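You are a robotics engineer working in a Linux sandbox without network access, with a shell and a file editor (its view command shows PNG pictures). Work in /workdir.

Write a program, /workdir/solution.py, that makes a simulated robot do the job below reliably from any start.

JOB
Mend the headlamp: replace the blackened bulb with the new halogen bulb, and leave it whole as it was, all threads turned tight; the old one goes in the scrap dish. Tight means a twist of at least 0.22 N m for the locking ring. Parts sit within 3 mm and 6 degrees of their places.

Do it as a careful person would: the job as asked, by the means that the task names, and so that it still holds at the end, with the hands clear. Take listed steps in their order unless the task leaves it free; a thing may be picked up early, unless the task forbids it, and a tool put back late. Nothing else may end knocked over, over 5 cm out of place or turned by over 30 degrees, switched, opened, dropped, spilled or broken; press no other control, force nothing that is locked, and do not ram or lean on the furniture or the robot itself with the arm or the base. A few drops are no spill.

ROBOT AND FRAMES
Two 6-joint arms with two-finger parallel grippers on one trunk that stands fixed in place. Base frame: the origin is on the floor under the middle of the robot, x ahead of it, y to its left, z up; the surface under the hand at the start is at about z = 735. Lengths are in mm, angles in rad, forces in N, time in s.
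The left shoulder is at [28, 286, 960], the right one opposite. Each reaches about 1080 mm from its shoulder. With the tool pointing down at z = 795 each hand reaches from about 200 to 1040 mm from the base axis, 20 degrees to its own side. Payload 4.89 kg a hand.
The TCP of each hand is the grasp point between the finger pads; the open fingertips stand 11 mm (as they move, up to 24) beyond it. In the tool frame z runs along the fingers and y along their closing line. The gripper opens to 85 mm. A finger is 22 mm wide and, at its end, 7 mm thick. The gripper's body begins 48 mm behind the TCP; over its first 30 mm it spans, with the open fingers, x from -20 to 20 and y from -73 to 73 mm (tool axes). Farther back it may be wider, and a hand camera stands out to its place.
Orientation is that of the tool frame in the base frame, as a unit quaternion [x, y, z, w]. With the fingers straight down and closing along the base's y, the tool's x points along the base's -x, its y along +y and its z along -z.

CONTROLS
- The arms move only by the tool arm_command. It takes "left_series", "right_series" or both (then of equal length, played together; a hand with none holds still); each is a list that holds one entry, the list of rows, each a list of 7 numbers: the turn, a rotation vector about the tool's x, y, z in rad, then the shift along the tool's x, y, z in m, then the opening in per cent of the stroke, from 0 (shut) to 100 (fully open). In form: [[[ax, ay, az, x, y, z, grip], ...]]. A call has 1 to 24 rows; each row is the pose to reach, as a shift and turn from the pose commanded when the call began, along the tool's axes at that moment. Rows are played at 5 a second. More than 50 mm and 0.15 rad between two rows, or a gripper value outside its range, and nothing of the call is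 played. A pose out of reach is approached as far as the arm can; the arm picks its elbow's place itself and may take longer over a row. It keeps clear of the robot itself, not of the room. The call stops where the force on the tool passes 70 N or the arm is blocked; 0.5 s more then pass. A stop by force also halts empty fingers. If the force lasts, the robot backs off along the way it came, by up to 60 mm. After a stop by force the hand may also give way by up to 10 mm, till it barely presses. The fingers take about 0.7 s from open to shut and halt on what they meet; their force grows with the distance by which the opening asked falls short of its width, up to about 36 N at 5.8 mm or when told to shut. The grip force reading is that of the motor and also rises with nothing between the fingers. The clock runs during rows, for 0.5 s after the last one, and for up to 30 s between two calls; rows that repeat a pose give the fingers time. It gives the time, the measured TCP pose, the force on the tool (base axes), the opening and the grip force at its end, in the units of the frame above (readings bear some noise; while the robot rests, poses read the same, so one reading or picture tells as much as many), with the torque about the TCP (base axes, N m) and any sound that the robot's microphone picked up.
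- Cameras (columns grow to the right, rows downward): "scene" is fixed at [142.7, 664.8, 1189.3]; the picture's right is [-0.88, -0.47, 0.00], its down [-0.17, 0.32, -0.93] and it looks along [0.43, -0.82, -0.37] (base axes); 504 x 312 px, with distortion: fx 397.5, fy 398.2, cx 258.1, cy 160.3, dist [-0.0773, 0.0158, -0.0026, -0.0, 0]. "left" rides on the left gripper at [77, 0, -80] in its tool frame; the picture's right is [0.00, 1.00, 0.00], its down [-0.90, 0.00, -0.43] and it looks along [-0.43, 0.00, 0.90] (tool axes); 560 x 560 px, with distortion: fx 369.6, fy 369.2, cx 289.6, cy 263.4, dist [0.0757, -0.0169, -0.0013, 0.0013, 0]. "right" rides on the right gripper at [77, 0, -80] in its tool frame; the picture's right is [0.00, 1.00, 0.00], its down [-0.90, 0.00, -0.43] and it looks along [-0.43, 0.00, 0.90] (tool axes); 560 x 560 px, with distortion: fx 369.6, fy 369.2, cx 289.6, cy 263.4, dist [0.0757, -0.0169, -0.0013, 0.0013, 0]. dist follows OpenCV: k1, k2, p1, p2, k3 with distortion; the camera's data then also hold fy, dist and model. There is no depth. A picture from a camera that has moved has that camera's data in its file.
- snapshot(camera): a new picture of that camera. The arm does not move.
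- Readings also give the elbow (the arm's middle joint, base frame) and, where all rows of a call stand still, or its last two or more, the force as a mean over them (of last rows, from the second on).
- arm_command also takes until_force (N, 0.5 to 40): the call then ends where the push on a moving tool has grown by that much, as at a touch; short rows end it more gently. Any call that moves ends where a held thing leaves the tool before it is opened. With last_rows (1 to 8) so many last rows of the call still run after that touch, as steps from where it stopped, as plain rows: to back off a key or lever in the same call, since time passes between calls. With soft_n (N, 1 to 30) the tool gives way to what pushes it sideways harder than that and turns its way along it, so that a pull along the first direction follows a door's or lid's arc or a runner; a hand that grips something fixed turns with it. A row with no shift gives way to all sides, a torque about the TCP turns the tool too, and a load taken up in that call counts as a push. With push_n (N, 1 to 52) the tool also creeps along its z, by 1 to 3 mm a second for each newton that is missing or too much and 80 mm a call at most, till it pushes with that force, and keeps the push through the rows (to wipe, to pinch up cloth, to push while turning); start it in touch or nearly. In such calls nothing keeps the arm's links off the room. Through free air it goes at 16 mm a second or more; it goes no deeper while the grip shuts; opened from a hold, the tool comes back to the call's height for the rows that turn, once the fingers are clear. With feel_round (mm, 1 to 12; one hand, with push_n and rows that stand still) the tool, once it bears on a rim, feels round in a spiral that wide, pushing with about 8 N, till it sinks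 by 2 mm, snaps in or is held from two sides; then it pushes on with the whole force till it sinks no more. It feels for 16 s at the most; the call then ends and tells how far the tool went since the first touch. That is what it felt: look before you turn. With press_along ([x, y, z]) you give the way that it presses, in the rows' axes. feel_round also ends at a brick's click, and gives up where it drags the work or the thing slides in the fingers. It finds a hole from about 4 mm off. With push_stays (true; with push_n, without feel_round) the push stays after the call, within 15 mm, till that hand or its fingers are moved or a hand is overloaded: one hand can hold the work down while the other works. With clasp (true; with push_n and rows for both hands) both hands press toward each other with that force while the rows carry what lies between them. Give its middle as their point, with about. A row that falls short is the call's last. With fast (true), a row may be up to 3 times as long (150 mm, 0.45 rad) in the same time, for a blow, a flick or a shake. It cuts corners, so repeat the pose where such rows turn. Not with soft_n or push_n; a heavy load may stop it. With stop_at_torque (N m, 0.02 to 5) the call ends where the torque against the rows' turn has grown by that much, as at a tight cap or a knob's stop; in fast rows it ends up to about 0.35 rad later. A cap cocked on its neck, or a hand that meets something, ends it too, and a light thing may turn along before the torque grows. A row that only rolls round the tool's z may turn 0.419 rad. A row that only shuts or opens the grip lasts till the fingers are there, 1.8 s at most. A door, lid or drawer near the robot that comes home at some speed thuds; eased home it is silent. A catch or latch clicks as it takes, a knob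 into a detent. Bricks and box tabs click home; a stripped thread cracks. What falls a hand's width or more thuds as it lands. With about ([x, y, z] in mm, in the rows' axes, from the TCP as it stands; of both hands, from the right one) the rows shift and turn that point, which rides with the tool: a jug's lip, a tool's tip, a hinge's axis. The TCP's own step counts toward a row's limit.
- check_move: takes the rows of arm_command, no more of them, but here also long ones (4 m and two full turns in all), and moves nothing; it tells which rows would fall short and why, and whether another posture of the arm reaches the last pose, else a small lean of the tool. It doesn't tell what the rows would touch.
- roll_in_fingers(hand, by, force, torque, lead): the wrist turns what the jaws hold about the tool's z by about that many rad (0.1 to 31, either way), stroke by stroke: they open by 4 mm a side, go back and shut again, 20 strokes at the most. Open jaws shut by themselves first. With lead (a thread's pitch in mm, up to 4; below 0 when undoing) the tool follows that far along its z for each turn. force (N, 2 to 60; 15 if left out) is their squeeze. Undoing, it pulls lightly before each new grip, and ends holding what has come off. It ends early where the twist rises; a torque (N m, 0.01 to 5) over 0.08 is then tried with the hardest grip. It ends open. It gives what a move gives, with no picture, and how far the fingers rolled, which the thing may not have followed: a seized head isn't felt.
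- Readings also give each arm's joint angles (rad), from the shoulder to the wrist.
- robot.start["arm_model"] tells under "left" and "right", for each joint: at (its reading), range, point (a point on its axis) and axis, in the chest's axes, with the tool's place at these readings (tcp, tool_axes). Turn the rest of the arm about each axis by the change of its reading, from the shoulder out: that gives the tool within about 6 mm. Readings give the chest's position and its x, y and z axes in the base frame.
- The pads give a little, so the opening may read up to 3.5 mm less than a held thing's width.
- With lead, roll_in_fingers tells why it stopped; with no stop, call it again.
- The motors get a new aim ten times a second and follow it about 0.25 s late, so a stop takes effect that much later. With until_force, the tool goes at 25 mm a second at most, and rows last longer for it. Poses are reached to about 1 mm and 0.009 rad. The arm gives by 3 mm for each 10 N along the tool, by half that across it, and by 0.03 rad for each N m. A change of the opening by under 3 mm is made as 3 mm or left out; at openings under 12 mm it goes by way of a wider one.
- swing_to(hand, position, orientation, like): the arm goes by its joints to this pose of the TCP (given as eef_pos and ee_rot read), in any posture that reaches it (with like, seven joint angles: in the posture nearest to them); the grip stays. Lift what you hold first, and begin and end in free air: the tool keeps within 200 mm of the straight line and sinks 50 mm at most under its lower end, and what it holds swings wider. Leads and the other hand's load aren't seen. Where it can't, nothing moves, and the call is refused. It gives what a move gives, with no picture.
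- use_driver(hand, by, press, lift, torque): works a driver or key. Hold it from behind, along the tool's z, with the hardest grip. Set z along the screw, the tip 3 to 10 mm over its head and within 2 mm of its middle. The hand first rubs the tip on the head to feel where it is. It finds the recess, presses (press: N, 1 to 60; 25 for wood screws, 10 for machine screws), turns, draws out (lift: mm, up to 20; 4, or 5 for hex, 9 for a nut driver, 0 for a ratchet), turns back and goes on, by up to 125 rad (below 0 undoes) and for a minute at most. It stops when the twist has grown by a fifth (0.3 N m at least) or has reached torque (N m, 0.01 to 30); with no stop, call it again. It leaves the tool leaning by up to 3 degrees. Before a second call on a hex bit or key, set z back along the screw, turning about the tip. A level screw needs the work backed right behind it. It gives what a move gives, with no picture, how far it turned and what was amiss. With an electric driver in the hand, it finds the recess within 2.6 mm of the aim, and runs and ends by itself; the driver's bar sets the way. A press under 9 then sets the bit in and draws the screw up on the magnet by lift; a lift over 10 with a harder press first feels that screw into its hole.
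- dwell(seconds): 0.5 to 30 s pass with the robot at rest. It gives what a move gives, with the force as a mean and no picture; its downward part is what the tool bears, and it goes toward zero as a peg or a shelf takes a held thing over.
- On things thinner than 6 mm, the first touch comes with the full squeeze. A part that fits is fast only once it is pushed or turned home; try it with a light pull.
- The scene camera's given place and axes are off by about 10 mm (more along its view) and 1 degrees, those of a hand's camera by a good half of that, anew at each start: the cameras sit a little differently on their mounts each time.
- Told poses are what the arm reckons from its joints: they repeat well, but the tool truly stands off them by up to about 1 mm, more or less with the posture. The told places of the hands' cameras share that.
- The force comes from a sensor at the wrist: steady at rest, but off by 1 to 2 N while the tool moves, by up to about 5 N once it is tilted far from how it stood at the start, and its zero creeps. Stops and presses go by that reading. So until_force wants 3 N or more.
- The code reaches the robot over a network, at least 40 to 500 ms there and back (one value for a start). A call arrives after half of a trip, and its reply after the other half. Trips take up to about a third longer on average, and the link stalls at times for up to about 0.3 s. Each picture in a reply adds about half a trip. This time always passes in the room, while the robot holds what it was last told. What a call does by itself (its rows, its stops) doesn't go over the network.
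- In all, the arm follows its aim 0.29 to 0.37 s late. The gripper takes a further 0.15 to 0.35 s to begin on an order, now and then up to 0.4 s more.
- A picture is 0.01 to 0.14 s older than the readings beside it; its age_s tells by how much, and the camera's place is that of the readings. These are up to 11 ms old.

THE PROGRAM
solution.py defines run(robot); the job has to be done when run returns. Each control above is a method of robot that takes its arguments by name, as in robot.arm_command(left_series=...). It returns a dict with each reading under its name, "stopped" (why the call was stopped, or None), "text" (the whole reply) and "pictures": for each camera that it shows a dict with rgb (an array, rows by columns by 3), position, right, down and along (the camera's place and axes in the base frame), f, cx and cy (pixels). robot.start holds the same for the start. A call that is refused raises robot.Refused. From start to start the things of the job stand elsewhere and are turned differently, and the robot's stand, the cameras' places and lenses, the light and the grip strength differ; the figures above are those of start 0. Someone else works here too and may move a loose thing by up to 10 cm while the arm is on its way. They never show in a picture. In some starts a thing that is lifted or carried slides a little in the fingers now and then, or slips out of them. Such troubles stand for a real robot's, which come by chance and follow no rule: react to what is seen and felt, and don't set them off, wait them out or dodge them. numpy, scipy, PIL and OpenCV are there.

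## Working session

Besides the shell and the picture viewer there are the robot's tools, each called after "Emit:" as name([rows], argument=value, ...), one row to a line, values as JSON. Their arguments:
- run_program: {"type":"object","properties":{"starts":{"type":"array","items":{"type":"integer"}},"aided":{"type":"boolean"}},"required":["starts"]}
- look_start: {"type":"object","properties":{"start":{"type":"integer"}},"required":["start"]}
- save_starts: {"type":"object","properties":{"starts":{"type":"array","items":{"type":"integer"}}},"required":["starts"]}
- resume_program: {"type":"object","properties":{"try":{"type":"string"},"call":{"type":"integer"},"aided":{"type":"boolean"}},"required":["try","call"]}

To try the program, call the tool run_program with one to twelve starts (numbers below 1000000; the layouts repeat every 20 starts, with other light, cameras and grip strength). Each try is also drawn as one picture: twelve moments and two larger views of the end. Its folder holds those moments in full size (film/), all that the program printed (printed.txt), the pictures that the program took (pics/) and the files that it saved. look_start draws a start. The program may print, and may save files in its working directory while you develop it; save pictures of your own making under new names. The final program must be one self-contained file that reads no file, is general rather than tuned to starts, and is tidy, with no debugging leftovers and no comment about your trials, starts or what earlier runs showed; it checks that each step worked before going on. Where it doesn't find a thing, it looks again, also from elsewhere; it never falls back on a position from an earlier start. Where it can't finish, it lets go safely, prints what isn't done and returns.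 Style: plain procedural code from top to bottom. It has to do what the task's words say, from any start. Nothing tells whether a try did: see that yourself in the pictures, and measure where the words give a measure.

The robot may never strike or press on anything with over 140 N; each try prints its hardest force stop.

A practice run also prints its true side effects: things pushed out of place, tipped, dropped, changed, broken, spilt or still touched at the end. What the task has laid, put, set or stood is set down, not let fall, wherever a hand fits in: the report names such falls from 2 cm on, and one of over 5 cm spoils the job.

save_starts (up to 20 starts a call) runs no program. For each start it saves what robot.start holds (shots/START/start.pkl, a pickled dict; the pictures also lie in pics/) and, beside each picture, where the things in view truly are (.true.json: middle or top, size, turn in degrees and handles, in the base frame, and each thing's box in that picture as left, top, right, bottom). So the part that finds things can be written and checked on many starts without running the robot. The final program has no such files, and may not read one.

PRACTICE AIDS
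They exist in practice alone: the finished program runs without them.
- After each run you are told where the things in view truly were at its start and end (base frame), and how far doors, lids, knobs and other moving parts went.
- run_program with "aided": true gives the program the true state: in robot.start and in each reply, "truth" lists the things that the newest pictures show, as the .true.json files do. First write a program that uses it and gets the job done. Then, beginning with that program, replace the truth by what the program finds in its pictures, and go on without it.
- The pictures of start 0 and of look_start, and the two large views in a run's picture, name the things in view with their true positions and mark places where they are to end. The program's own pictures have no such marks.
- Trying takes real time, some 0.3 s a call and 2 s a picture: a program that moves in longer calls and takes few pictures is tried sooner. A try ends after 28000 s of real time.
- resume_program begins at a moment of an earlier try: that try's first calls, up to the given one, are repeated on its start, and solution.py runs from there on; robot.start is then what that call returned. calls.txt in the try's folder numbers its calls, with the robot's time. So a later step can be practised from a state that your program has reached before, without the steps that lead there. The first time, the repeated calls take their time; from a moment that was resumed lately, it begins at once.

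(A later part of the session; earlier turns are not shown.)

View /workdir/tmp/sheet_right.png

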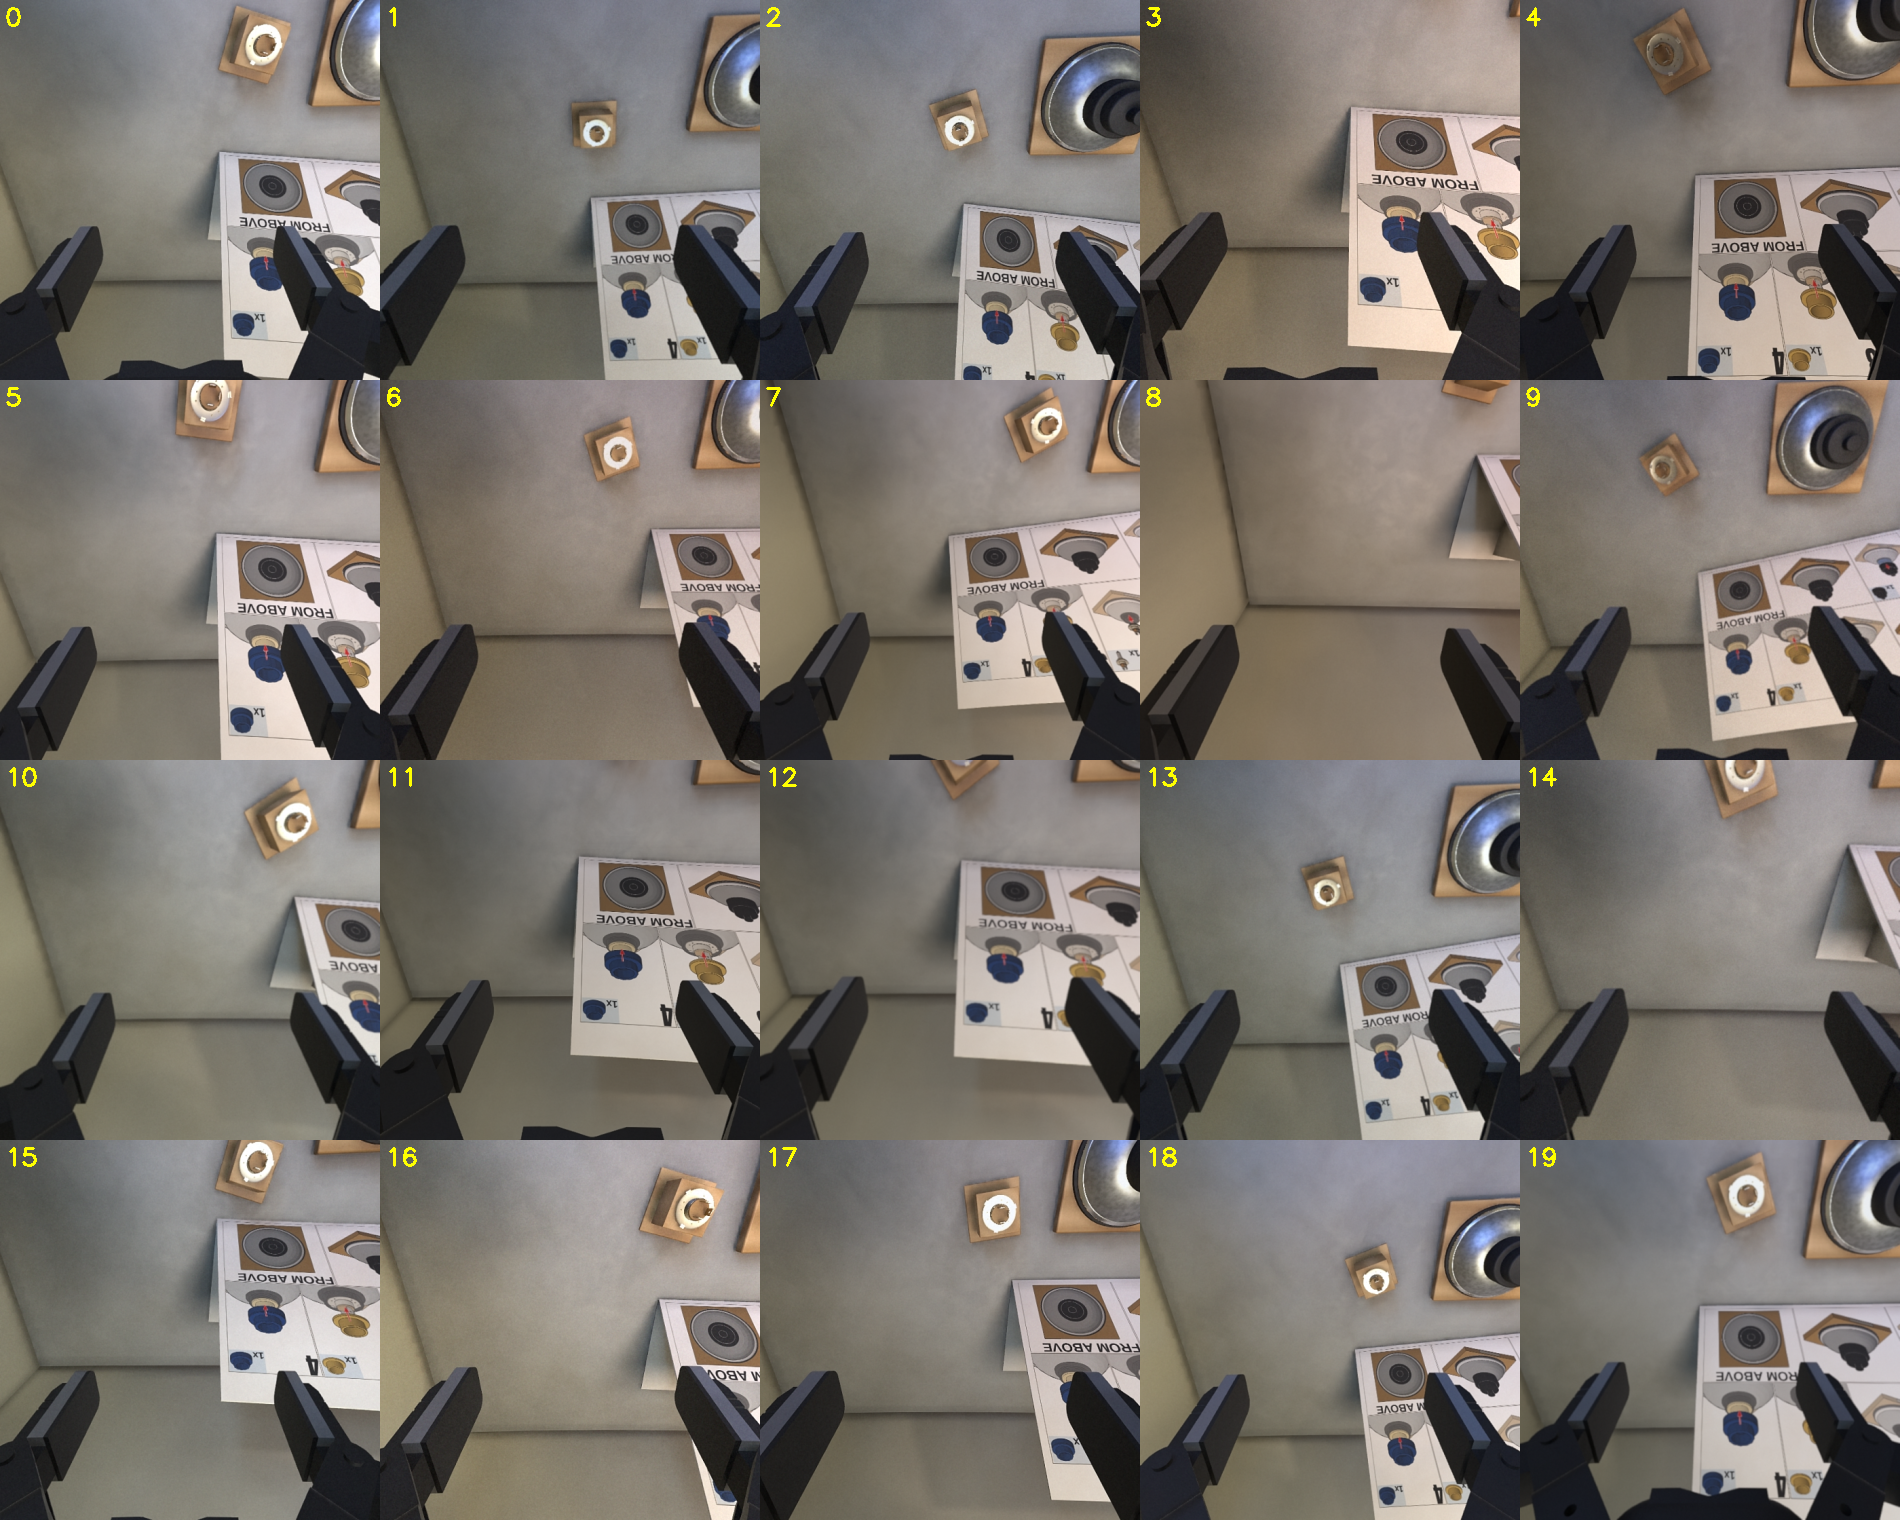

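```bash
cd /workdir; mkdir -p dev; cat > dev/lib0.py <<'E'
import numpy as np, cv2, pickle
from scipy.spatial.transform import Rotation as Rot
DOWN = np.diag([-1.0, 1.0, -1.0])
S = {}
def Rz(a): return Rot.from_rotvec([0,0,a]).as_matrix()
def Ry(a): return Rot.from_rotvec([0,a,0]).as_matrix()
def Rx(a): return Rot.from_rotvec([a,0,0]).as_matrix()
def init(robot):
    S['robot']=robot; S['last']=robot.start; S['n']=0
    for h in ('left','right'):
        S[h]=dict(p=np.array(robot.start[h+'_eef_pos'],float),R=Rot.from_quat(robot.start[h+'_ee_rot']).as_matrix(),g=min(100,robot.start[h+'_opening']/0.85))
def meas(h):
    r=S['last']; return np.array(r[h+'_eef_pos'],float),Rot.from_quat(r[h+'_ee_rot']).as_matrix()
def brief(h,tag=''):
    r=S['last']; p,R=meas(h)
    print(tag,'t',r['t'],'pos',p,'yaw',round(np.degrees(np.arctan2(-R[1,0],-R[0,0])),2),'F',r[h+'_wrist_force'],'T',r[h+'_ft_torque'],'open',r[h+'_opening'],'gf',r[h+'_gripper_force'],'stop',r['stopped'], 'pics',list(r.get('pictures',{})), {k:v for k,v in r.items() if 'sound' in k})
def sync(h):
    S[h]['p'],S[h]['R']=meas(h)
def go(h,p=None,R=None,g=None,step=40,rstep=0.14,hold=0,**kw):
    s=S[h]
    p=s['p'] if p is None else np.array(p,float); R=s['R'] if R is None else R; g=s['g'] if g is None else g
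    while True:
        d=s['R'].T@(p-s['p']); w=Rot.from_matrix(s['R'].T@R).as_rotvec()
        n=max(1,int(np.ceil(max(np.linalg.norm(d)/step,np.linalg.norm(w)/rstep))))
        m=min(n,24-hold)
        rows=[[*(w*i/n),*(d*i/n/1000),g] for i in range(1,m+1)]
        if m==n: rows+= [rows[-1]]*hold
        rows=[[float(x) for x in r] for r in rows]
        r=S['robot'].arm_command(**{h+'_series':[rows]},**kw); S['last']=r
        s['p']=s['p']+s['R']@d*m/n; s['R']=s['R']@Rot.from_rotvec(w*m/n).as_matrix(); s['g']=g
        if r['stopped']: sync(h); return r
        if m==n: return r
def snap(cam,name):
    r=S['robot'].snapshot(camera=cam)
    pic=r['pictures'][cam]
    pickle.dump(dict(pic=pic,truth=r.get('truth'),r={k:v for k,v in r.items() if k not in('pictures',)}),open(name+'.pkl','wb'))
    cv2.imwrite(name+'.png',pic['rgb'][:,:,::-1])
    return pic
def truth(name,r=None):
    for t in (r or S['robot'].start)['truth']:
        if t['name']==name and 'centre' in t: return t
def cam_in_tool(h):
    r=S['robot'].start; pic=r['pictures'][h]
    p=np.array(r[h+'_eef_pos']);R=Rot.from_quat(r[h+'_ee_rot']).as_matrix()
    return R.T@(pic['position']-p), R.T@np.array([pic['right'],pic['down'],pic['along']]).T
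def aim(h,target,dist,R):
    c,A=cam_in_tool(h)
    return np.array(target,float)-dist*(R@A[:,2])-R@c
E
cat dev/lib0.py > solution.py; cat >> solution.py <<'E'
def run(robot):
    init(robot)
    print(robot.start['truth'])
    h='right'
    go('left',[450,450,1150])
    print(S['last']['text'])
    c=np.array([790,-104,868.])
    u=np.array([0.087,0.996,0]); v=np.array([0.59,-0.05,0.81])
    R=Rz(np.radians(-5))@Ry(np.radians(-29))@DOWN
    go(h,[550,-200,1100],R)
    k=0
    for du,dv,d in [(0,0,400),(-140,45,200),(-50,45,200),(50,45,200),(140,45,200),(140,-75,230),(0,-75,230),(-140,-75,230)]:
        go(h,aim(h,c+du*u+dv*v-np.array([0.59,0,0.81])*(-25),d,R),R); brief(h)
        snap(h,f'leaf{k}'); k+=1
E
```

```text
(no output)
```

Emit:
run_program(starts=[0], aided=true)

```text
start 0: the program ran to its end; ended at 20 s after 18 calls; force stops 0; side effects: none; picture: runs/002_start0/film.png
truly, at the start (base frame, mm): headlamp unit middle [515.0, -85.0, 777.0], turned -90.0 degrees; halogen bulb middle [521.0, -263.0, 785.0], turned -105.0 degrees; rubber dust cap middle [515.0, -85.0, 835.0], turned -90.0 degrees; scrap dish top [589.0, 203.0, 739.0], turned -88.0 degrees; bulb block middle [520.0, -264.0, 764.0], turned -105.0 degrees; scrap dish middle [589.0, 203.0, 748.0], turned -88.0 degrees; headlamp leaflet middle [790.0, -104.0, 868.0], turned -95.0 degrees
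truly, at the end (base frame, mm): headlamp unit middle [515.0, -85.0, 777.0], turned -90.0 degrees; halogen bulb middle [521.0, -263.0, 785.0], turned -105.0 degrees; rubber dust cap middle [515.0, -85.0, 835.0], turned -90.0 degrees; scrap dish top [589.0, 203.0, 739.0], turned -88.0 degrees; headlamp leaflet middle [790.0, -104.0, 868.0], turned -95.0 degrees; bulb block middle [520.0, -264.0, 764.0], turned -105.0 degrees
0.0], 'yaw': -105.0, 'tilt': 180, 'foot_top_z': [745.0, 825.0]}, {'name': 'rubber dust cap', 'centre': [515.0, -85.0, 835.0], 'size': [71.0, 71.0, 67.0], 'yaw': -90.0, 'tilt': 0, 'foot_top_z': [801.0, 868.0]}, {'name': 'scrap dish', 'top': [589.0, 203.0, 739.0], 'size': [122.0, 102.0], 'yaw': -88.0}, {'name': 'bulb block', 'centre': [520.0, -264.0, 764.0], 'size': [80.0, 80.0, 58.0], 'yaw': -105.0, 'tilt': 0, 'foot_top_z': [735.0, 793.0]}, {'name': 'scrap dish', 'centre': [589.0, 203.0, 748.0], 'size': [130.0, 110.0, 26.0], 'yaw': -88.0, 'tilt': 0, 'foot_top_z': [735.0, 761.0]}, {'name': 'headlamp leaflet', 'centre': [790.0, -104.0, 868.0], 'size': [420.0, 193.0, 265.0], 'yaw': -95.0, 'tilt': 0, 'foot_top_z': [735.0, 1000.0]}]
t: 2.3
left_eef_pos: [449.0, 450.0, 1150.8]
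left_ee_rot: [0.0, 1.0, -0.002, 0.001]
left_wrist_force: [-0.3, -1.1, -0.2]
left_ft_torque: [0.16, -0.06, 0.02]
left_opening: 85.1
left_gripper_force: 0.1
left_joint angles: [-0.429, -0.298, 0.0, 1.801, 1.503, 1.567, -0.429]
left_elbow: [-50.0, 362.1, 1366.1]
right_eef_pos: [612.1, -351.0, 1064.8]
right_ee_rot: [0.0, 1.0, 0.0, -0.001]
right_wrist_force: [0.1, -0.7, 0.1]
right_ft_torque: [0.09, 0.02, -0.01]
right_opening: 85.1
right_gripper_force: 0.1
right_joint angles: [-0.119, 0.131, 0.0, 1.632, 1.761, 1.571, -0.119]
right_elbow: [116.0, -420.0, 1380.9]
left joints allow a turn about the tool's z of: [2.618, -3.491]
chest position: [0.0, -0.1, 960.1]
chest axes: [[1.0, 0.0001, 0.0], [-0.0001, 1.0, 0.0], [0.0, 0.0, 1.0]]
 t 5.5 pos [ 587.4  -84.1 1088.3] yaw -5.03 F [1.2, -0.1, -1.1] T [-0.06, 0.1, -0.02] open 85.1 gf 0.0 stop None pics [] {}
 t 7.8 pos [ 764.1 -240.2 1009. ] yaw -4.84 F [0.4, 0.0, -0.5] T [-0.05, 0.04, -0.01] open 85.1 gf 0.0 stop None pics [] {}
 t 9.4 pos [ 771.2 -150.5 1008.7] yaw -5.03 F [0.9, -0.4, -1.3] T [0.01, 0.04, 0.01] open 85.1 gf 0.0 stop None pics [] {}
 t 11.1 pos [ 780.6  -50.5 1008.1] yaw -4.94 F [0.7, -0.1, -1.7] T [-0.05, 0.0, -0.01] open 85.1 gf 0.1 stop None pics [] {}
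 t 13.4 pos [ 788.1   37.8 1008.6] yaw -4.94 F [0.9, -0.1, -1.3] T [-0.04, 0.05, 0.0] open 85.1 gf 0.0 stop None pics [] {}
 t 16.0 pos [693.   46.7 928.2] yaw -4.94 F [1.4, 0.1, -1.1] T [-0.06, 0.12, -0.02] open 85.1 gf 0.1 stop None pics [] {}
 t 18.5 pos [681.3 -92.5 928.4] yaw -4.94 F [0.9, -0.2, -1.4] T [-0.04, 0.04, 0.0] open 85.1 gf 0.1 stop None pics [] {}
 t 20.2 pos [ 669.  -232.4  928.8] yaw -4.88 F [0.8, 0.3, -0.7] T [-0.1, 0.08, -0.05] open 85.1 gf 0.0 stop None pics [] {}
```

```bash
cd /workdir; ls -R runs/002_start0; cat runs/002_start0/calls.txt | cut -c1-200 | head -30; cat > tmp/mont.py <<'E'
import sys,cv2,numpy as np
# mont.py out cols scale [rot] files...
out=sys.argv[1]; cols=int(sys.argv[2]); sc=float(sys.argv[3]); fs=sys.argv[4:]
rot=False
if fs[0]=='rot': rot=True; fs=fs[1:]
ims=[]
for f in fs:
    im=cv2.imread(f)
    if rot: im=im[::-1,::-1].copy()
    im=cv2.resize(im,None,fx=sc,fy=sc,interpolation=cv2.INTER_CUBIC if sc>1 else cv2.INTER_AREA)
    cv2.putText(im,'/'.join(f.split('/')[-2:])[-34:],(3,14),0,0.45,(0,255,255),1)
    ims.append(im)
h=max(i.shape[0] for i in ims); w=max(i.shape[1] for i in ims)
ims=[cv2.copyMakeBorder(i,0,h-i.shape[0],0,w-i.shape[1],0) for i in ims]
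while len(ims)%cols: ims.append(np.zeros_like(ims[0]))
cv2.imwrite(out,np.vstack([np.hstack(ims[i:i+cols]) for i in range(0,len(ims),cols)]))
E
python3 tmp/mont.py tmp/m.png 3 1.1 rot runs/002_start0/leaf[0-7].png
```

```text
runs/002_start0:
calls.txt
film
film.png
leaf0.pkl
leaf0.png
leaf1.pkl
leaf1.png
leaf2.pkl
leaf2.png
leaf3.pkl
leaf3.png
leaf4.pkl
leaf4.png
leaf5.pkl
leaf5.png
leaf6.pkl
leaf6.png
leaf7.pkl
leaf7.png
pics
printed.txt
solution.py

runs/002_start0/film:
00_0s.png
01_0s.png
02_6s.png
03_6s.png
04_6s.png
05_11s.png
06_11s.png
07_16s.png
08_16s.png
09_16s.png
10_20s.png
11_20s.png

runs/002_start0/pics:
000_left.json
000_left.png
000_right.json
000_right.png
000_scene.json
000_scene.png
005_right.json
005_right.png
007_right.json
007_right.png
009_right.json
009_right.png
012_right.json
012_right.png
014_right.json
014_right.png
016_right.json
016_right.png
019_right.json
019_right.png
021_right.json
021_right.png
1 2.3 s arm_command
2 4.0 s arm_command
3 5.5 s arm_command
4 5.7 s snapshot
5 7.8 s arm_command
6 8.0 s snapshot
7 9.4 s arm_command
8 9.5 s snapshot
9 11.1 s arm_command
10 11.2 s snapshot
11 13.4 s arm_command
12 13.6 s snapshot
13 16.0 s arm_command
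14 16.1 s snapshot
15 18.5 s arm_command
16 18.6 s snapshot
17 20.2 s arm_command
18 20.4 s snapshot
```

View /workdir/tmp/m.png

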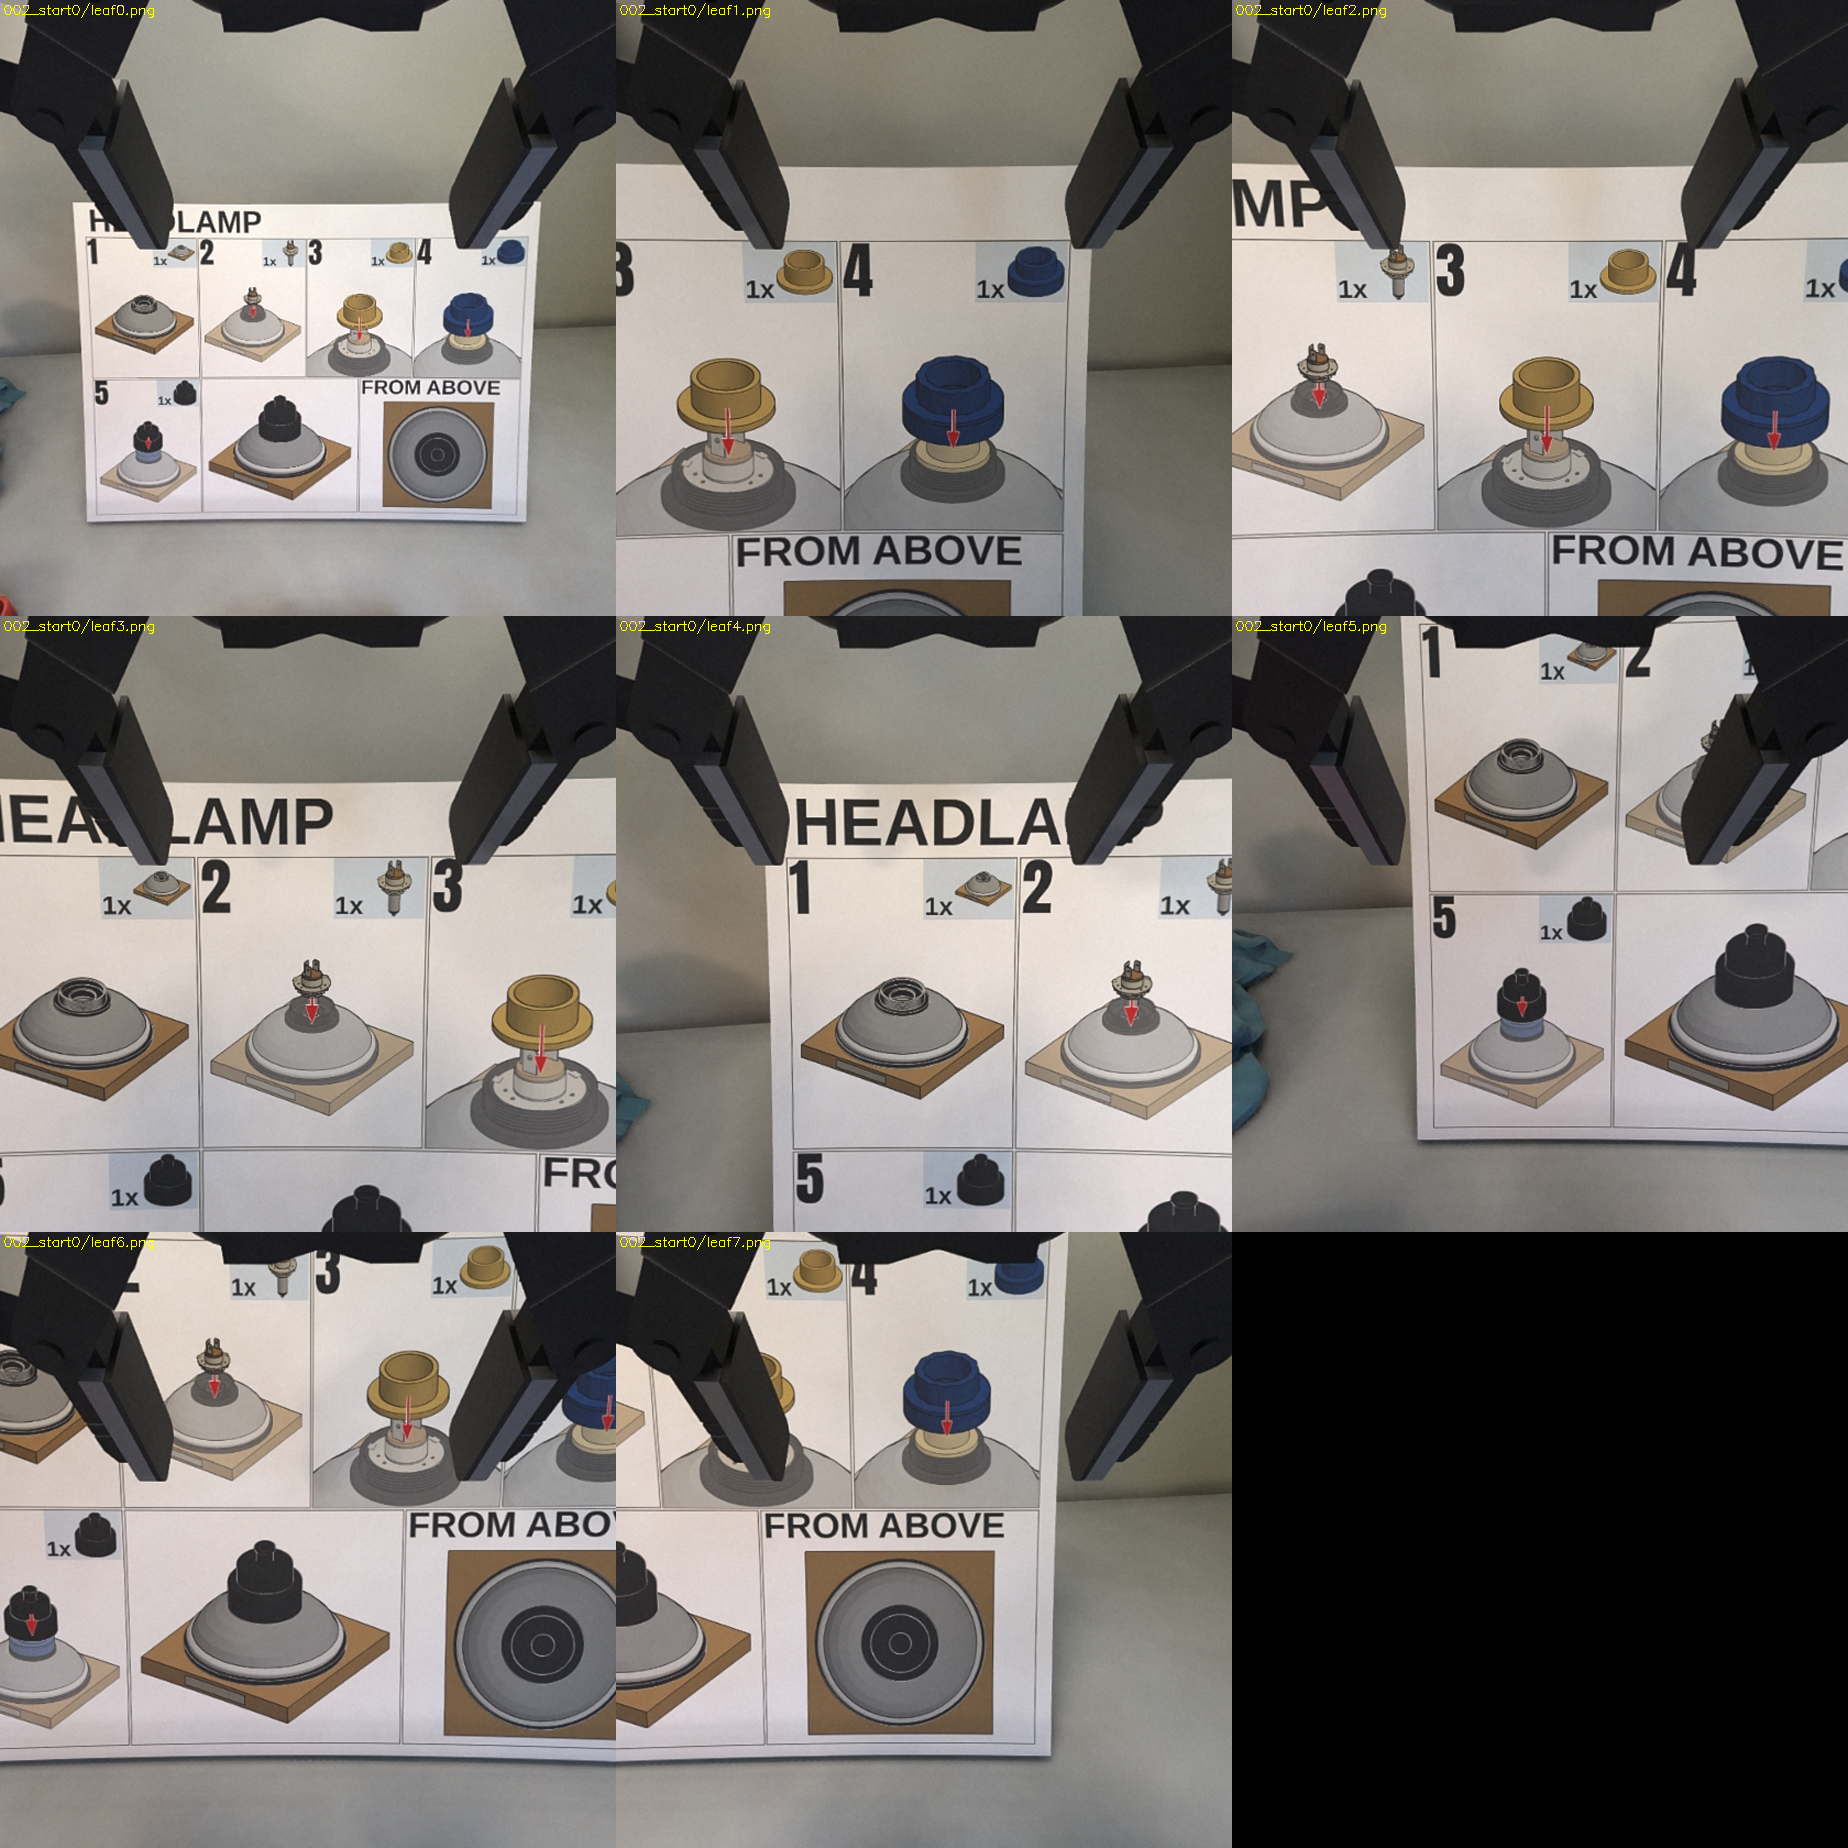

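```bash
cd /workdir; cat dev/lib0.py > solution.py; cat >> solution.py <<'E'
def run(robot):
    init(robot)
    h='right'
    go('left',[450,450,1150])
    b=np.array([521,-263,805.]); u=np.array([515,-85,835.])
    go(h,[520,-263,1000],DOWN)
    k=0
    for yaw,tilt,d in [(0,25.4,150),(0,0,130),(0,-35,150),(60,-35,150),(110,-35,150),(-60,0,140)]:
        R=Rz(np.radians(yaw))@Ry(np.radians(tilt))@DOWN
        p=aim(h,b,d,R)
        go(h,[p[0],p[1],960],R)
        go(h,p,R); brief(h)
        snap(h,f'bulb{k}'); k+=1
        go(h,[p[0],p[1],960],R)
    k=0
    for yaw,tilt,d in [(0,25.4,200),(0,0,180),(70,-45,200)]:
        R=Rz(np.radians(yaw))@Ry(np.radians(tilt))@DOWN
        p=aim(h,u,d,R)
        go(h,[p[0],p[1],990],R)
        go(h,p,R); brief(h)
        snap(h,f'cap{k}'); k+=1
        go(h,[p[0],p[1],990],R)
E
```

```text
(no output)
```

Emit:
run_program(starts=[0], aided=true)

```text
start 0: the program ran to its end; ended at 50 s after 38 calls; force stops 0; side effects: none; picture: runs/003_start0/film.png
truly, at the start (base frame, mm): headlamp unit middle [515.0, -85.0, 777.0], turned -90.0 degrees; halogen bulb middle [521.0, -263.0, 785.0], turned -105.0 degrees; rubber dust cap middle [515.0, -85.0, 835.0], turned -90.0 degrees; scrap dish top [589.0, 203.0, 739.0], turned -88.0 degrees; bulb block middle [520.0, -264.0, 764.0], turned -105.0 degrees; scrap dish middle [589.0, 203.0, 748.0], turned -88.0 degrees; headlamp leaflet middle [790.0, -104.0, 868.0], turned -95.0 degrees
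truly, at the end (base frame, mm): headlamp unit middle [515.0, -85.0, 777.0], turned -90.0 degrees; halogen bulb middle [521.0, -263.0, 785.0], turned -105.0 degrees; rubber dust cap middle [515.0, -85.0, 835.0], turned -90.0 degrees; scrap dish top [589.0, 203.0, 739.0], turned -88.0 degrees; bulb block middle [520.0, -264.0, 764.0], turned -105.0 degrees; headlamp leaflet middle [790.0, -104.0, 868.0], turned -95.0 degrees; scrap dish middle [589.0, 203.0, 748.0], turned -88.0 degrees
 t 6.6 pos [ 557.  -262.1  849.3] yaw -0.0 F [-0.1, 0.2, 1.3] T [0.0, -0.09, 0.02] open 85.1 gf 0.1 stop None pics [] {}
 t 11.0 pos [ 543.3 -262.4  842.2] yaw -0.0 F [0.0, -0.3, 0.5] T [0.06, 0.01, 0.01] open 85.1 gf 0.1 stop None pics [] {}
 t 15.5 pos [ 500.8 -262.3  857.4] yaw 0.13 F [0.8, -0.7, -1.0] T [0.01, 0.03, 0.03] open 85.1 gf 0.1 stop None pics [] {}
 t 20.7 pos [ 510.5 -280.1  857.4] yaw 60.11 F [0.2, -1.3, 0.6] T [0.13, 0.04, 0.05] open 85.1 gf 0.1 stop None pics [] {}
 t 25.7 pos [ 527.6 -282.5  857.7] yaw 110.01 F [-0.5, -1.0, 1.4] T [0.07, -0.13, -0.1] open 85.1 gf 0.2 stop None pics [] {}
 t 33.6 pos [ 530.6 -277.8  850.9] yaw -59.9 F [0.3, -0.2, 0.8] T [0.02, 0.04, 0.01] open 85.1 gf 0.1 stop None pics [] {}
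 t 38.7 pos [550.5 -84.1 929.5] yaw -0.25 F [-0.8, 0.8, 0.9] T [-0.07, -0.16, 0.05] open 85.1 gf 0.2 stop None pics [] {}
 t 42.6 pos [515.6 -84.4 916.7] yaw -0.23 F [0.1, -0.7, 0.9] T [0.09, 0.03, 0.01] open 85.1 gf 0.0 stop None pics [] {}
 t 48.6 pos [ 488.4 -156.6  899.5] yaw 69.74 F [-0.1, -1.4, 0.3] T [0.13, -0.01, 0.0] open 85.1 gf 0.0 stop None pics [] {}
```

```bash
cd /workdir; cat > tmp/crop.py <<'E'
import sys,cv2,numpy as np
# crop.py out cols scale cx cy half [rot] files...
out=sys.argv[1]; cols=int(sys.argv[2]); sc=float(sys.argv[3]); cx,cy,hf=map(int,sys.argv[4:7]); fs=sys.argv[7:]
rot=False
if fs[0]=='rot': rot=True; fs=fs[1:]
ims=[]
for f in fs:
    im=cv2.imread(f)
    im=cv2.copyMakeBorder(im,hf,hf,hf,hf,0)[cy:cy+2*hf,cx:cx+2*hf]
    if rot: im=im[::-1,::-1].copy()
    im=cv2.resize(im,None,fx=sc,fy=sc,interpolation=cv2.INTER_CUBIC if sc>1 else cv2.INTER_AREA)
    cv2.putText(im,'/'.join(f.split('/')[-2:])[-34:],(3,14),0,0.45,(0,255,255),1)
    ims.append(im)
while len(ims)%cols: ims.append(np.zeros_like(ims[0]))
cv2.imwrite(out,np.vstack([np.hstack(ims[i:i+cols]) for i in range(0,len(ims),cols)]))
E
python3 tmp/crop.py tmp/m.png 3 2.6 290 263 100 rot runs/003_start0/bulb[0-5].png;python3 tmp/crop.py tmp/m2.png 3 1.3 290 263 200 rot runs/003_start0/cap[0-5].png
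```

```text
(no output)
```

View /workdir/tmp/m.png

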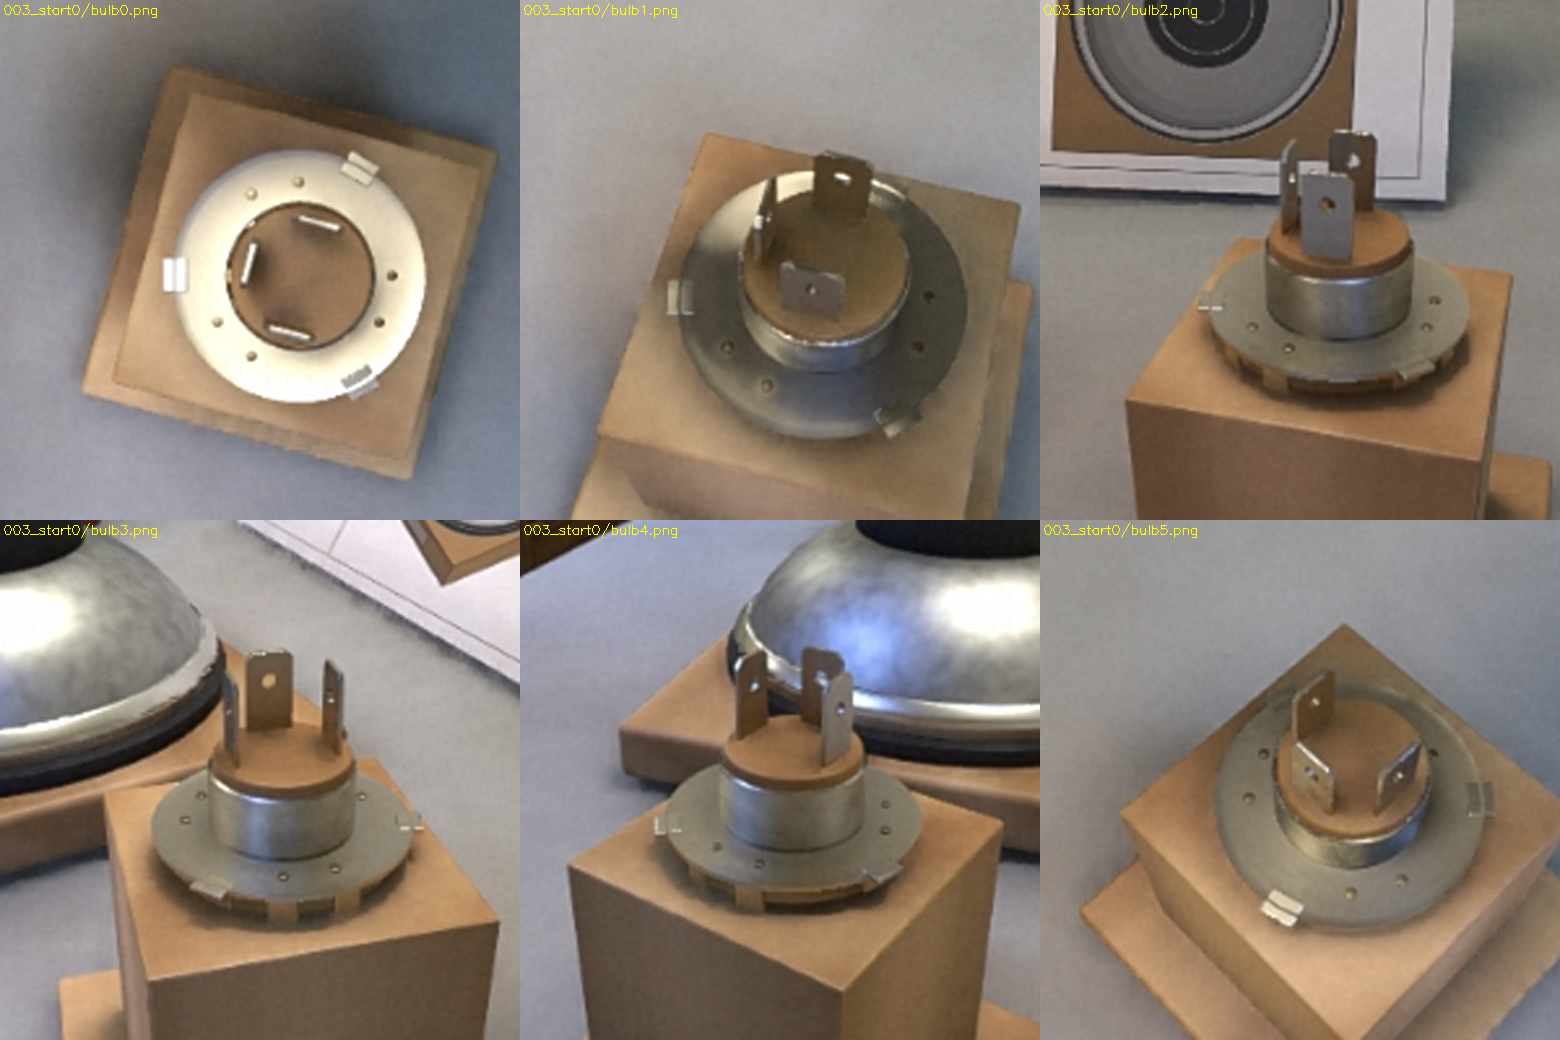

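View /workdir/tmp/m2.png

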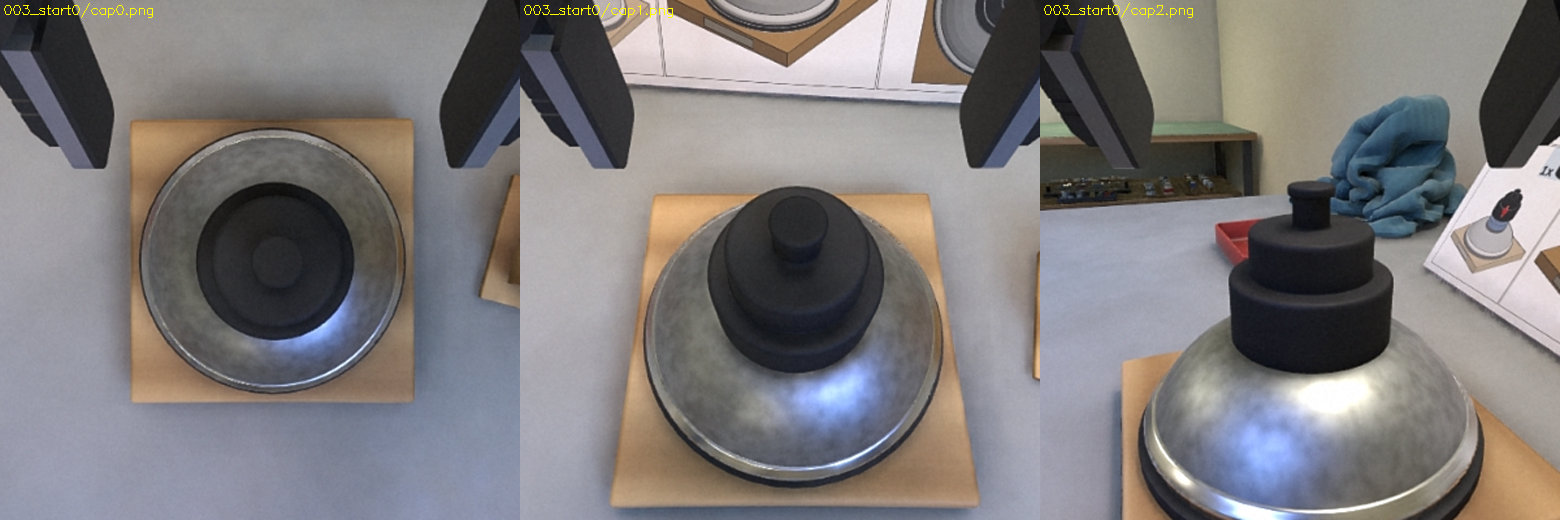

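```bash
cd /workdir; cat >> dev/lib0.py <<'E'
def tip(w): return 11+np.sqrt(57.05**2-(w/2-5)**2)-43
def views(h,pt,name,lst,zs=960):
    for k,(yaw,tilt,d) in enumerate(lst):
        R=Rz(np.radians(yaw))@Ry(np.radians(tilt))@DOWN
        p=aim(h,pt,d,R)
        go(h,[p[0],p[1],max(zs,p[2])],R)
        go(h,p,R)
        snap(h,f'{name}{k}')
        if k==0: print([t for t in S['robot'].snapshot(camera=h).get('truth',[])])
        go(h,[p[0],p[1],max(zs,p[2])],R)
E
cat dev/lib0.py > solution.py; cat >> solution.py <<'E'
def run(robot):
    init(robot)
    h='right'
    go('left',[450,450,1150])
    go(h,[515,-85,930],DOWN,g=50)
    go(h,[515,-85,879],until_force=5); brief(h,'down')
    snap(h,'g0')
    go(h,g=0,hold=2); brief(h,'grip')
    snap(h,'g1')
    for dz in [2,4,6,8,10,13,16,20,25,30,60]:
        go(h,[515,-85,879+dz],hold=2); brief(h,f'up{dz}')
    print(S['last']['text'])
    snap(h,'g2')
    go(h,[380,-200,940]); 
    go(h,[380,-200,830]); brief(h)
    go(h,[380,-200,800],until_force=4); brief(h,'set')
    go(h,g=60,hold=2)
    go(h,[380,-200,960],g=100)
    views(h,[515,-85,825],'ring',[(0,25.4,160),(0,0,150),(70,-45,180)])
E
```

```text
(no output)
```

Emit:
run_program(starts=[0], aided=true)

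```text
start 0: the program ran to its end; ended at 47 s after 36 calls; force stops 0; side effects: none; picture: runs/004_start0/film.png
truly, at the start (base frame, mm): headlamp unit middle [515.0, -85.0, 777.0], turned -90.0 degrees; halogen bulb middle [521.0, -263.0, 785.0], turned -105.0 degrees; rubber dust cap middle [515.0, -85.0, 835.0], turned -90.0 degrees; scrap dish top [589.0, 203.0, 739.0], turned -88.0 degrees; bulb block middle [520.0, -264.0, 764.0], turned -105.0 degrees; scrap dish middle [589.0, 203.0, 748.0], turned -88.0 degrees; headlamp leaflet middle [790.0, -104.0, 868.0], turned -95.0 degrees
truly, at the end (base frame, mm): headlamp unit middle [515.0, -85.0, 777.0], turned -90.0 degrees; halogen bulb middle [521.0, -263.0, 785.0], turned -105.0 degrees; pressure collar middle [515.0, -85.0, 826.0], turned -90.0 degrees; locking ring middle [515.0, -85.0, 823.0], turned -90.0 degrees; rubber dust cap middle [379.0, -199.0, 768.0], turned -90.0 degrees; blackened bulb middle [516.0, -84.0, 803.0], turned -90.0 degrees; scrap dish top [589.0, 203.0, 739.0], turned -88.0 degrees; bulb block middle [520.0, -264.0, 764.0], turned -105.0 degrees; headlamp leaflet middle [790.0, -104.0, 868.0], turned -95.0 degrees; scrap dish middle [589.0, 203.0, 748.0], turned -88.0 degrees
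-0.6]
left_ft_torque: [-0.07, -0.03, 0.01]
left_opening: 85.1
left_gripper_force: 0.0
left_joint angles: [-0.428, -0.295, 0.0, 1.799, 1.504, 1.571, -0.426]
left_elbow: [-50.0, 362.0, 1367.0]
right_eef_pos: [515.0, -85.1, 938.6]
right_ee_rot: [0.001, 1.0, 0.002, 0.0]
right_wrist_force: [0.8, -0.5, -0.2]
right_mean force: [0.25, -0.52, 0.21]
right_ft_torque: [0.07, 0.11, -0.01]
right_opening: 19.5
right_gripper_force: 35.9
right_joint angles: [0.394, 0.253, 0.0, 1.826, 2.079, 1.569, 0.394]
right_elbow: [154.8, -373.2, 1371.9]
right joints allow a turn about the tool's z of: [2.618, -3.316]
chest position: [0.0, -0.1, 960.1]
chest axes: [[1.0, 0.0, 0.0], [0.0, 1.0, 0.0], [0.0, 0.0, 1.0]]
 t 27.4 pos [ 380.  -199.8  829.8] yaw -0.11 F [0.7, 0.1, -0.2] T [-0.03, 0.1, 0.02] open 19.5 gf 35.8 stop None pics [] {}
set t 29.2 pos [ 379.7 -199.8  813. ] yaw -0.11 F [0.5, 0.1, 0.5] T [-0.02, 0.06, 0.01] open 19.5 gf 35.3 stop stopped in row 1 (right hand): the force on the tool changed by as much as was asked; the commanded pose now lies on the row's line, as far along as the tool got pics [] {}
[{'name': 'headlamp unit', 'centre': [515.0, -85.0, 777.0], 'size': [170.0, 170.0, 84.0], 'yaw': -90.0, 'tilt': 0, 'foot_top_z': [735.0, 819.0]}, {'name': 'halogen bulb', 'centre': [521.0, -263.0, 785.0], 'size': [45.0, 45.0, 80.0], 'yaw': -105.0, 'tilt': 180, 'foot_top_z': [745.0, 825.0]}, {'name': 'pressure collar', 'centre': [515.0, -85.0, 826.0], 'size': [46.0, 46.0, 19.0], 'yaw': -90.0, 'tilt': 0, 'foot_top_z': [817.0, 836.0]}, {'name': 'locking ring', 'centre': [515.0, -85.0, 823.0], 'size': [61.0, 61.0, 33.0], 'yaw': -90.0, 'tilt': 0, 'foot_top_z': [807.0, 840.0]}, {'name': 'rubber dust cap', 'centre': [379.0, -199.0, 768.0], 'size': [71.0, 71.0, 67.0], 'yaw': -90.0, 'tilt': 0, 'foot_top_z':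 [735.0, 802.0]}, {'name': 'blackened bulb', 'centre': [516.0, -84.0, 803.0], 'size': [45.0, 45.0, 80.0], 'yaw': -90.0, 'tilt': 180, 'foot_top_z': [763.0, 843.0]}, {'name': 'scrap dish', 'top': [589.0, 203.0, 739.0], 'size': [122.0, 102.0], 'yaw': -88.0}, {'name': 'bulb block', 'centre': [520.0, -264.0, 764.0], 'size': [80.0, 80.0, 58.0], 'yaw': -105.0, 'tilt': 0, 'foot_top_z': [735.0, 793.0]}, {'name': 'headlamp leaflet', 'centre': [790.0, -104.0, 868.0], 'size': [420.0, 193.0, 265.0], 'yaw': -95.0, 'tilt': 0, 'foot_top_z': [735.0, 1000.0]}, {'name': 'scrap dish', 'centre': [589.0, 203.0, 748.0], 'size': [130.0, 110.0, 26.0], 'yaw': -88.0, 'tilt': 0, 'foot_top_z': [735.0, 761.0]}]
```

```bash
cd /workdir; head -16 runs/004_start0/printed.txt | cut -c1-170; python3 tmp/mont.py tmp/m.png 3 0.9 rot runs/004_start0/g[0-2].png; python3 tmp/crop.py tmp/m2.png 3 2.2 290 263 120 rot runs/004_start0/ring[0-5].png
```

```text
down t 7.5 pos [515.5 -84.9 879. ] yaw -0.11 F [0.7, -0.3, 1.0] T [0.03, 0.11, -0.01] open 43.2 gf 0.0 stop None pics [] {}
grip t 9.6 pos [515.5 -85.6 879.3] yaw -0.11 F [0.2, -2.9, 1.2] T [-0.05, 0.07, 0.0] open 19.5 gf 35.7 stop None pics [] {}
up2 t 11.1 pos [515.5 -85.6 879.3] yaw -0.11 F [2.8, -2.2, -4.2] T [-0.02, 0.04, 0.01] open 19.5 gf 35.6 stop None pics [] {}
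up4 t 12.4 pos [515.2 -84.7 883.2] yaw -0.11 F [0.6, -0.4, -0.2] T [0.06, 0.09, 0.0] open 19.5 gf 35.4 stop None pics [] {}
up6 t 13.7 pos [515.  -84.9 885.1] yaw -0.11 F [0.4, 0.1, -0.3] T [-0.02, 0.06, 0.0] open 19.5 gf 36.2 stop None pics [] {}
up8 t 15.0 pos [515.3 -84.9 886.7] yaw -0.11 F [-0.1, 0.1, -0.2] T [-0.02, -0.02, 0.0] open 19.5 gf 36.2 stop None pics [] {}
up10 t 16.3 pos [515.2 -84.8 888.9] yaw -0.11 F [0.5, -0.1, -0.1] T [0.01, 0.08, 0.0] open 19.5 gf 35.7 stop None pics [] {}
up13 t 17.6 pos [515.4 -84.8 891.5] yaw -0.11 F [0.8, 0.1, -0.4] T [-0.01, 0.11, -0.01] open 19.5 gf 36.1 stop None pics [] {}
up16 t 19.0 pos [515.2 -85.  895. ] yaw -0.11 F [0.2, -0.3, -0.7] T [0.03, 0.03, -0.01] open 19.5 gf 36.2 stop None pics [] {}
up20 t 20.3 pos [515.1 -84.8 899. ] yaw -0.11 F [0.6, -0.3, -0.6] T [0.04, 0.09, 0.0] open 19.5 gf 35.8 stop None pics [] {}
up25 t 21.6 pos [515.2 -85.  903.8] yaw -0.11 F [0.4, -0.2, -0.2] T [0.01, 0.07, 0.0] open 19.5 gf 36.2 stop None pics [] {}
up30 t 22.9 pos [515.3 -85.  909.1] yaw -0.11 F [0.4, 0.2, -0.7] T [-0.03, 0.06, -0.02] open 19.5 gf 35.7 stop None pics [] {}
up60 t 24.2 pos [515.  -85.1 938.6] yaw -0.11 F [0.8, -0.5, -0.2] T [0.07, 0.11, -0.01] open 19.5 gf 35.9 stop None pics [] {}
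t: 24.2
left_eef_pos: [449.8, 450.4, 1150.3]
left_ee_rot: [0.0, 1.0, 0.0, -0.001]
```

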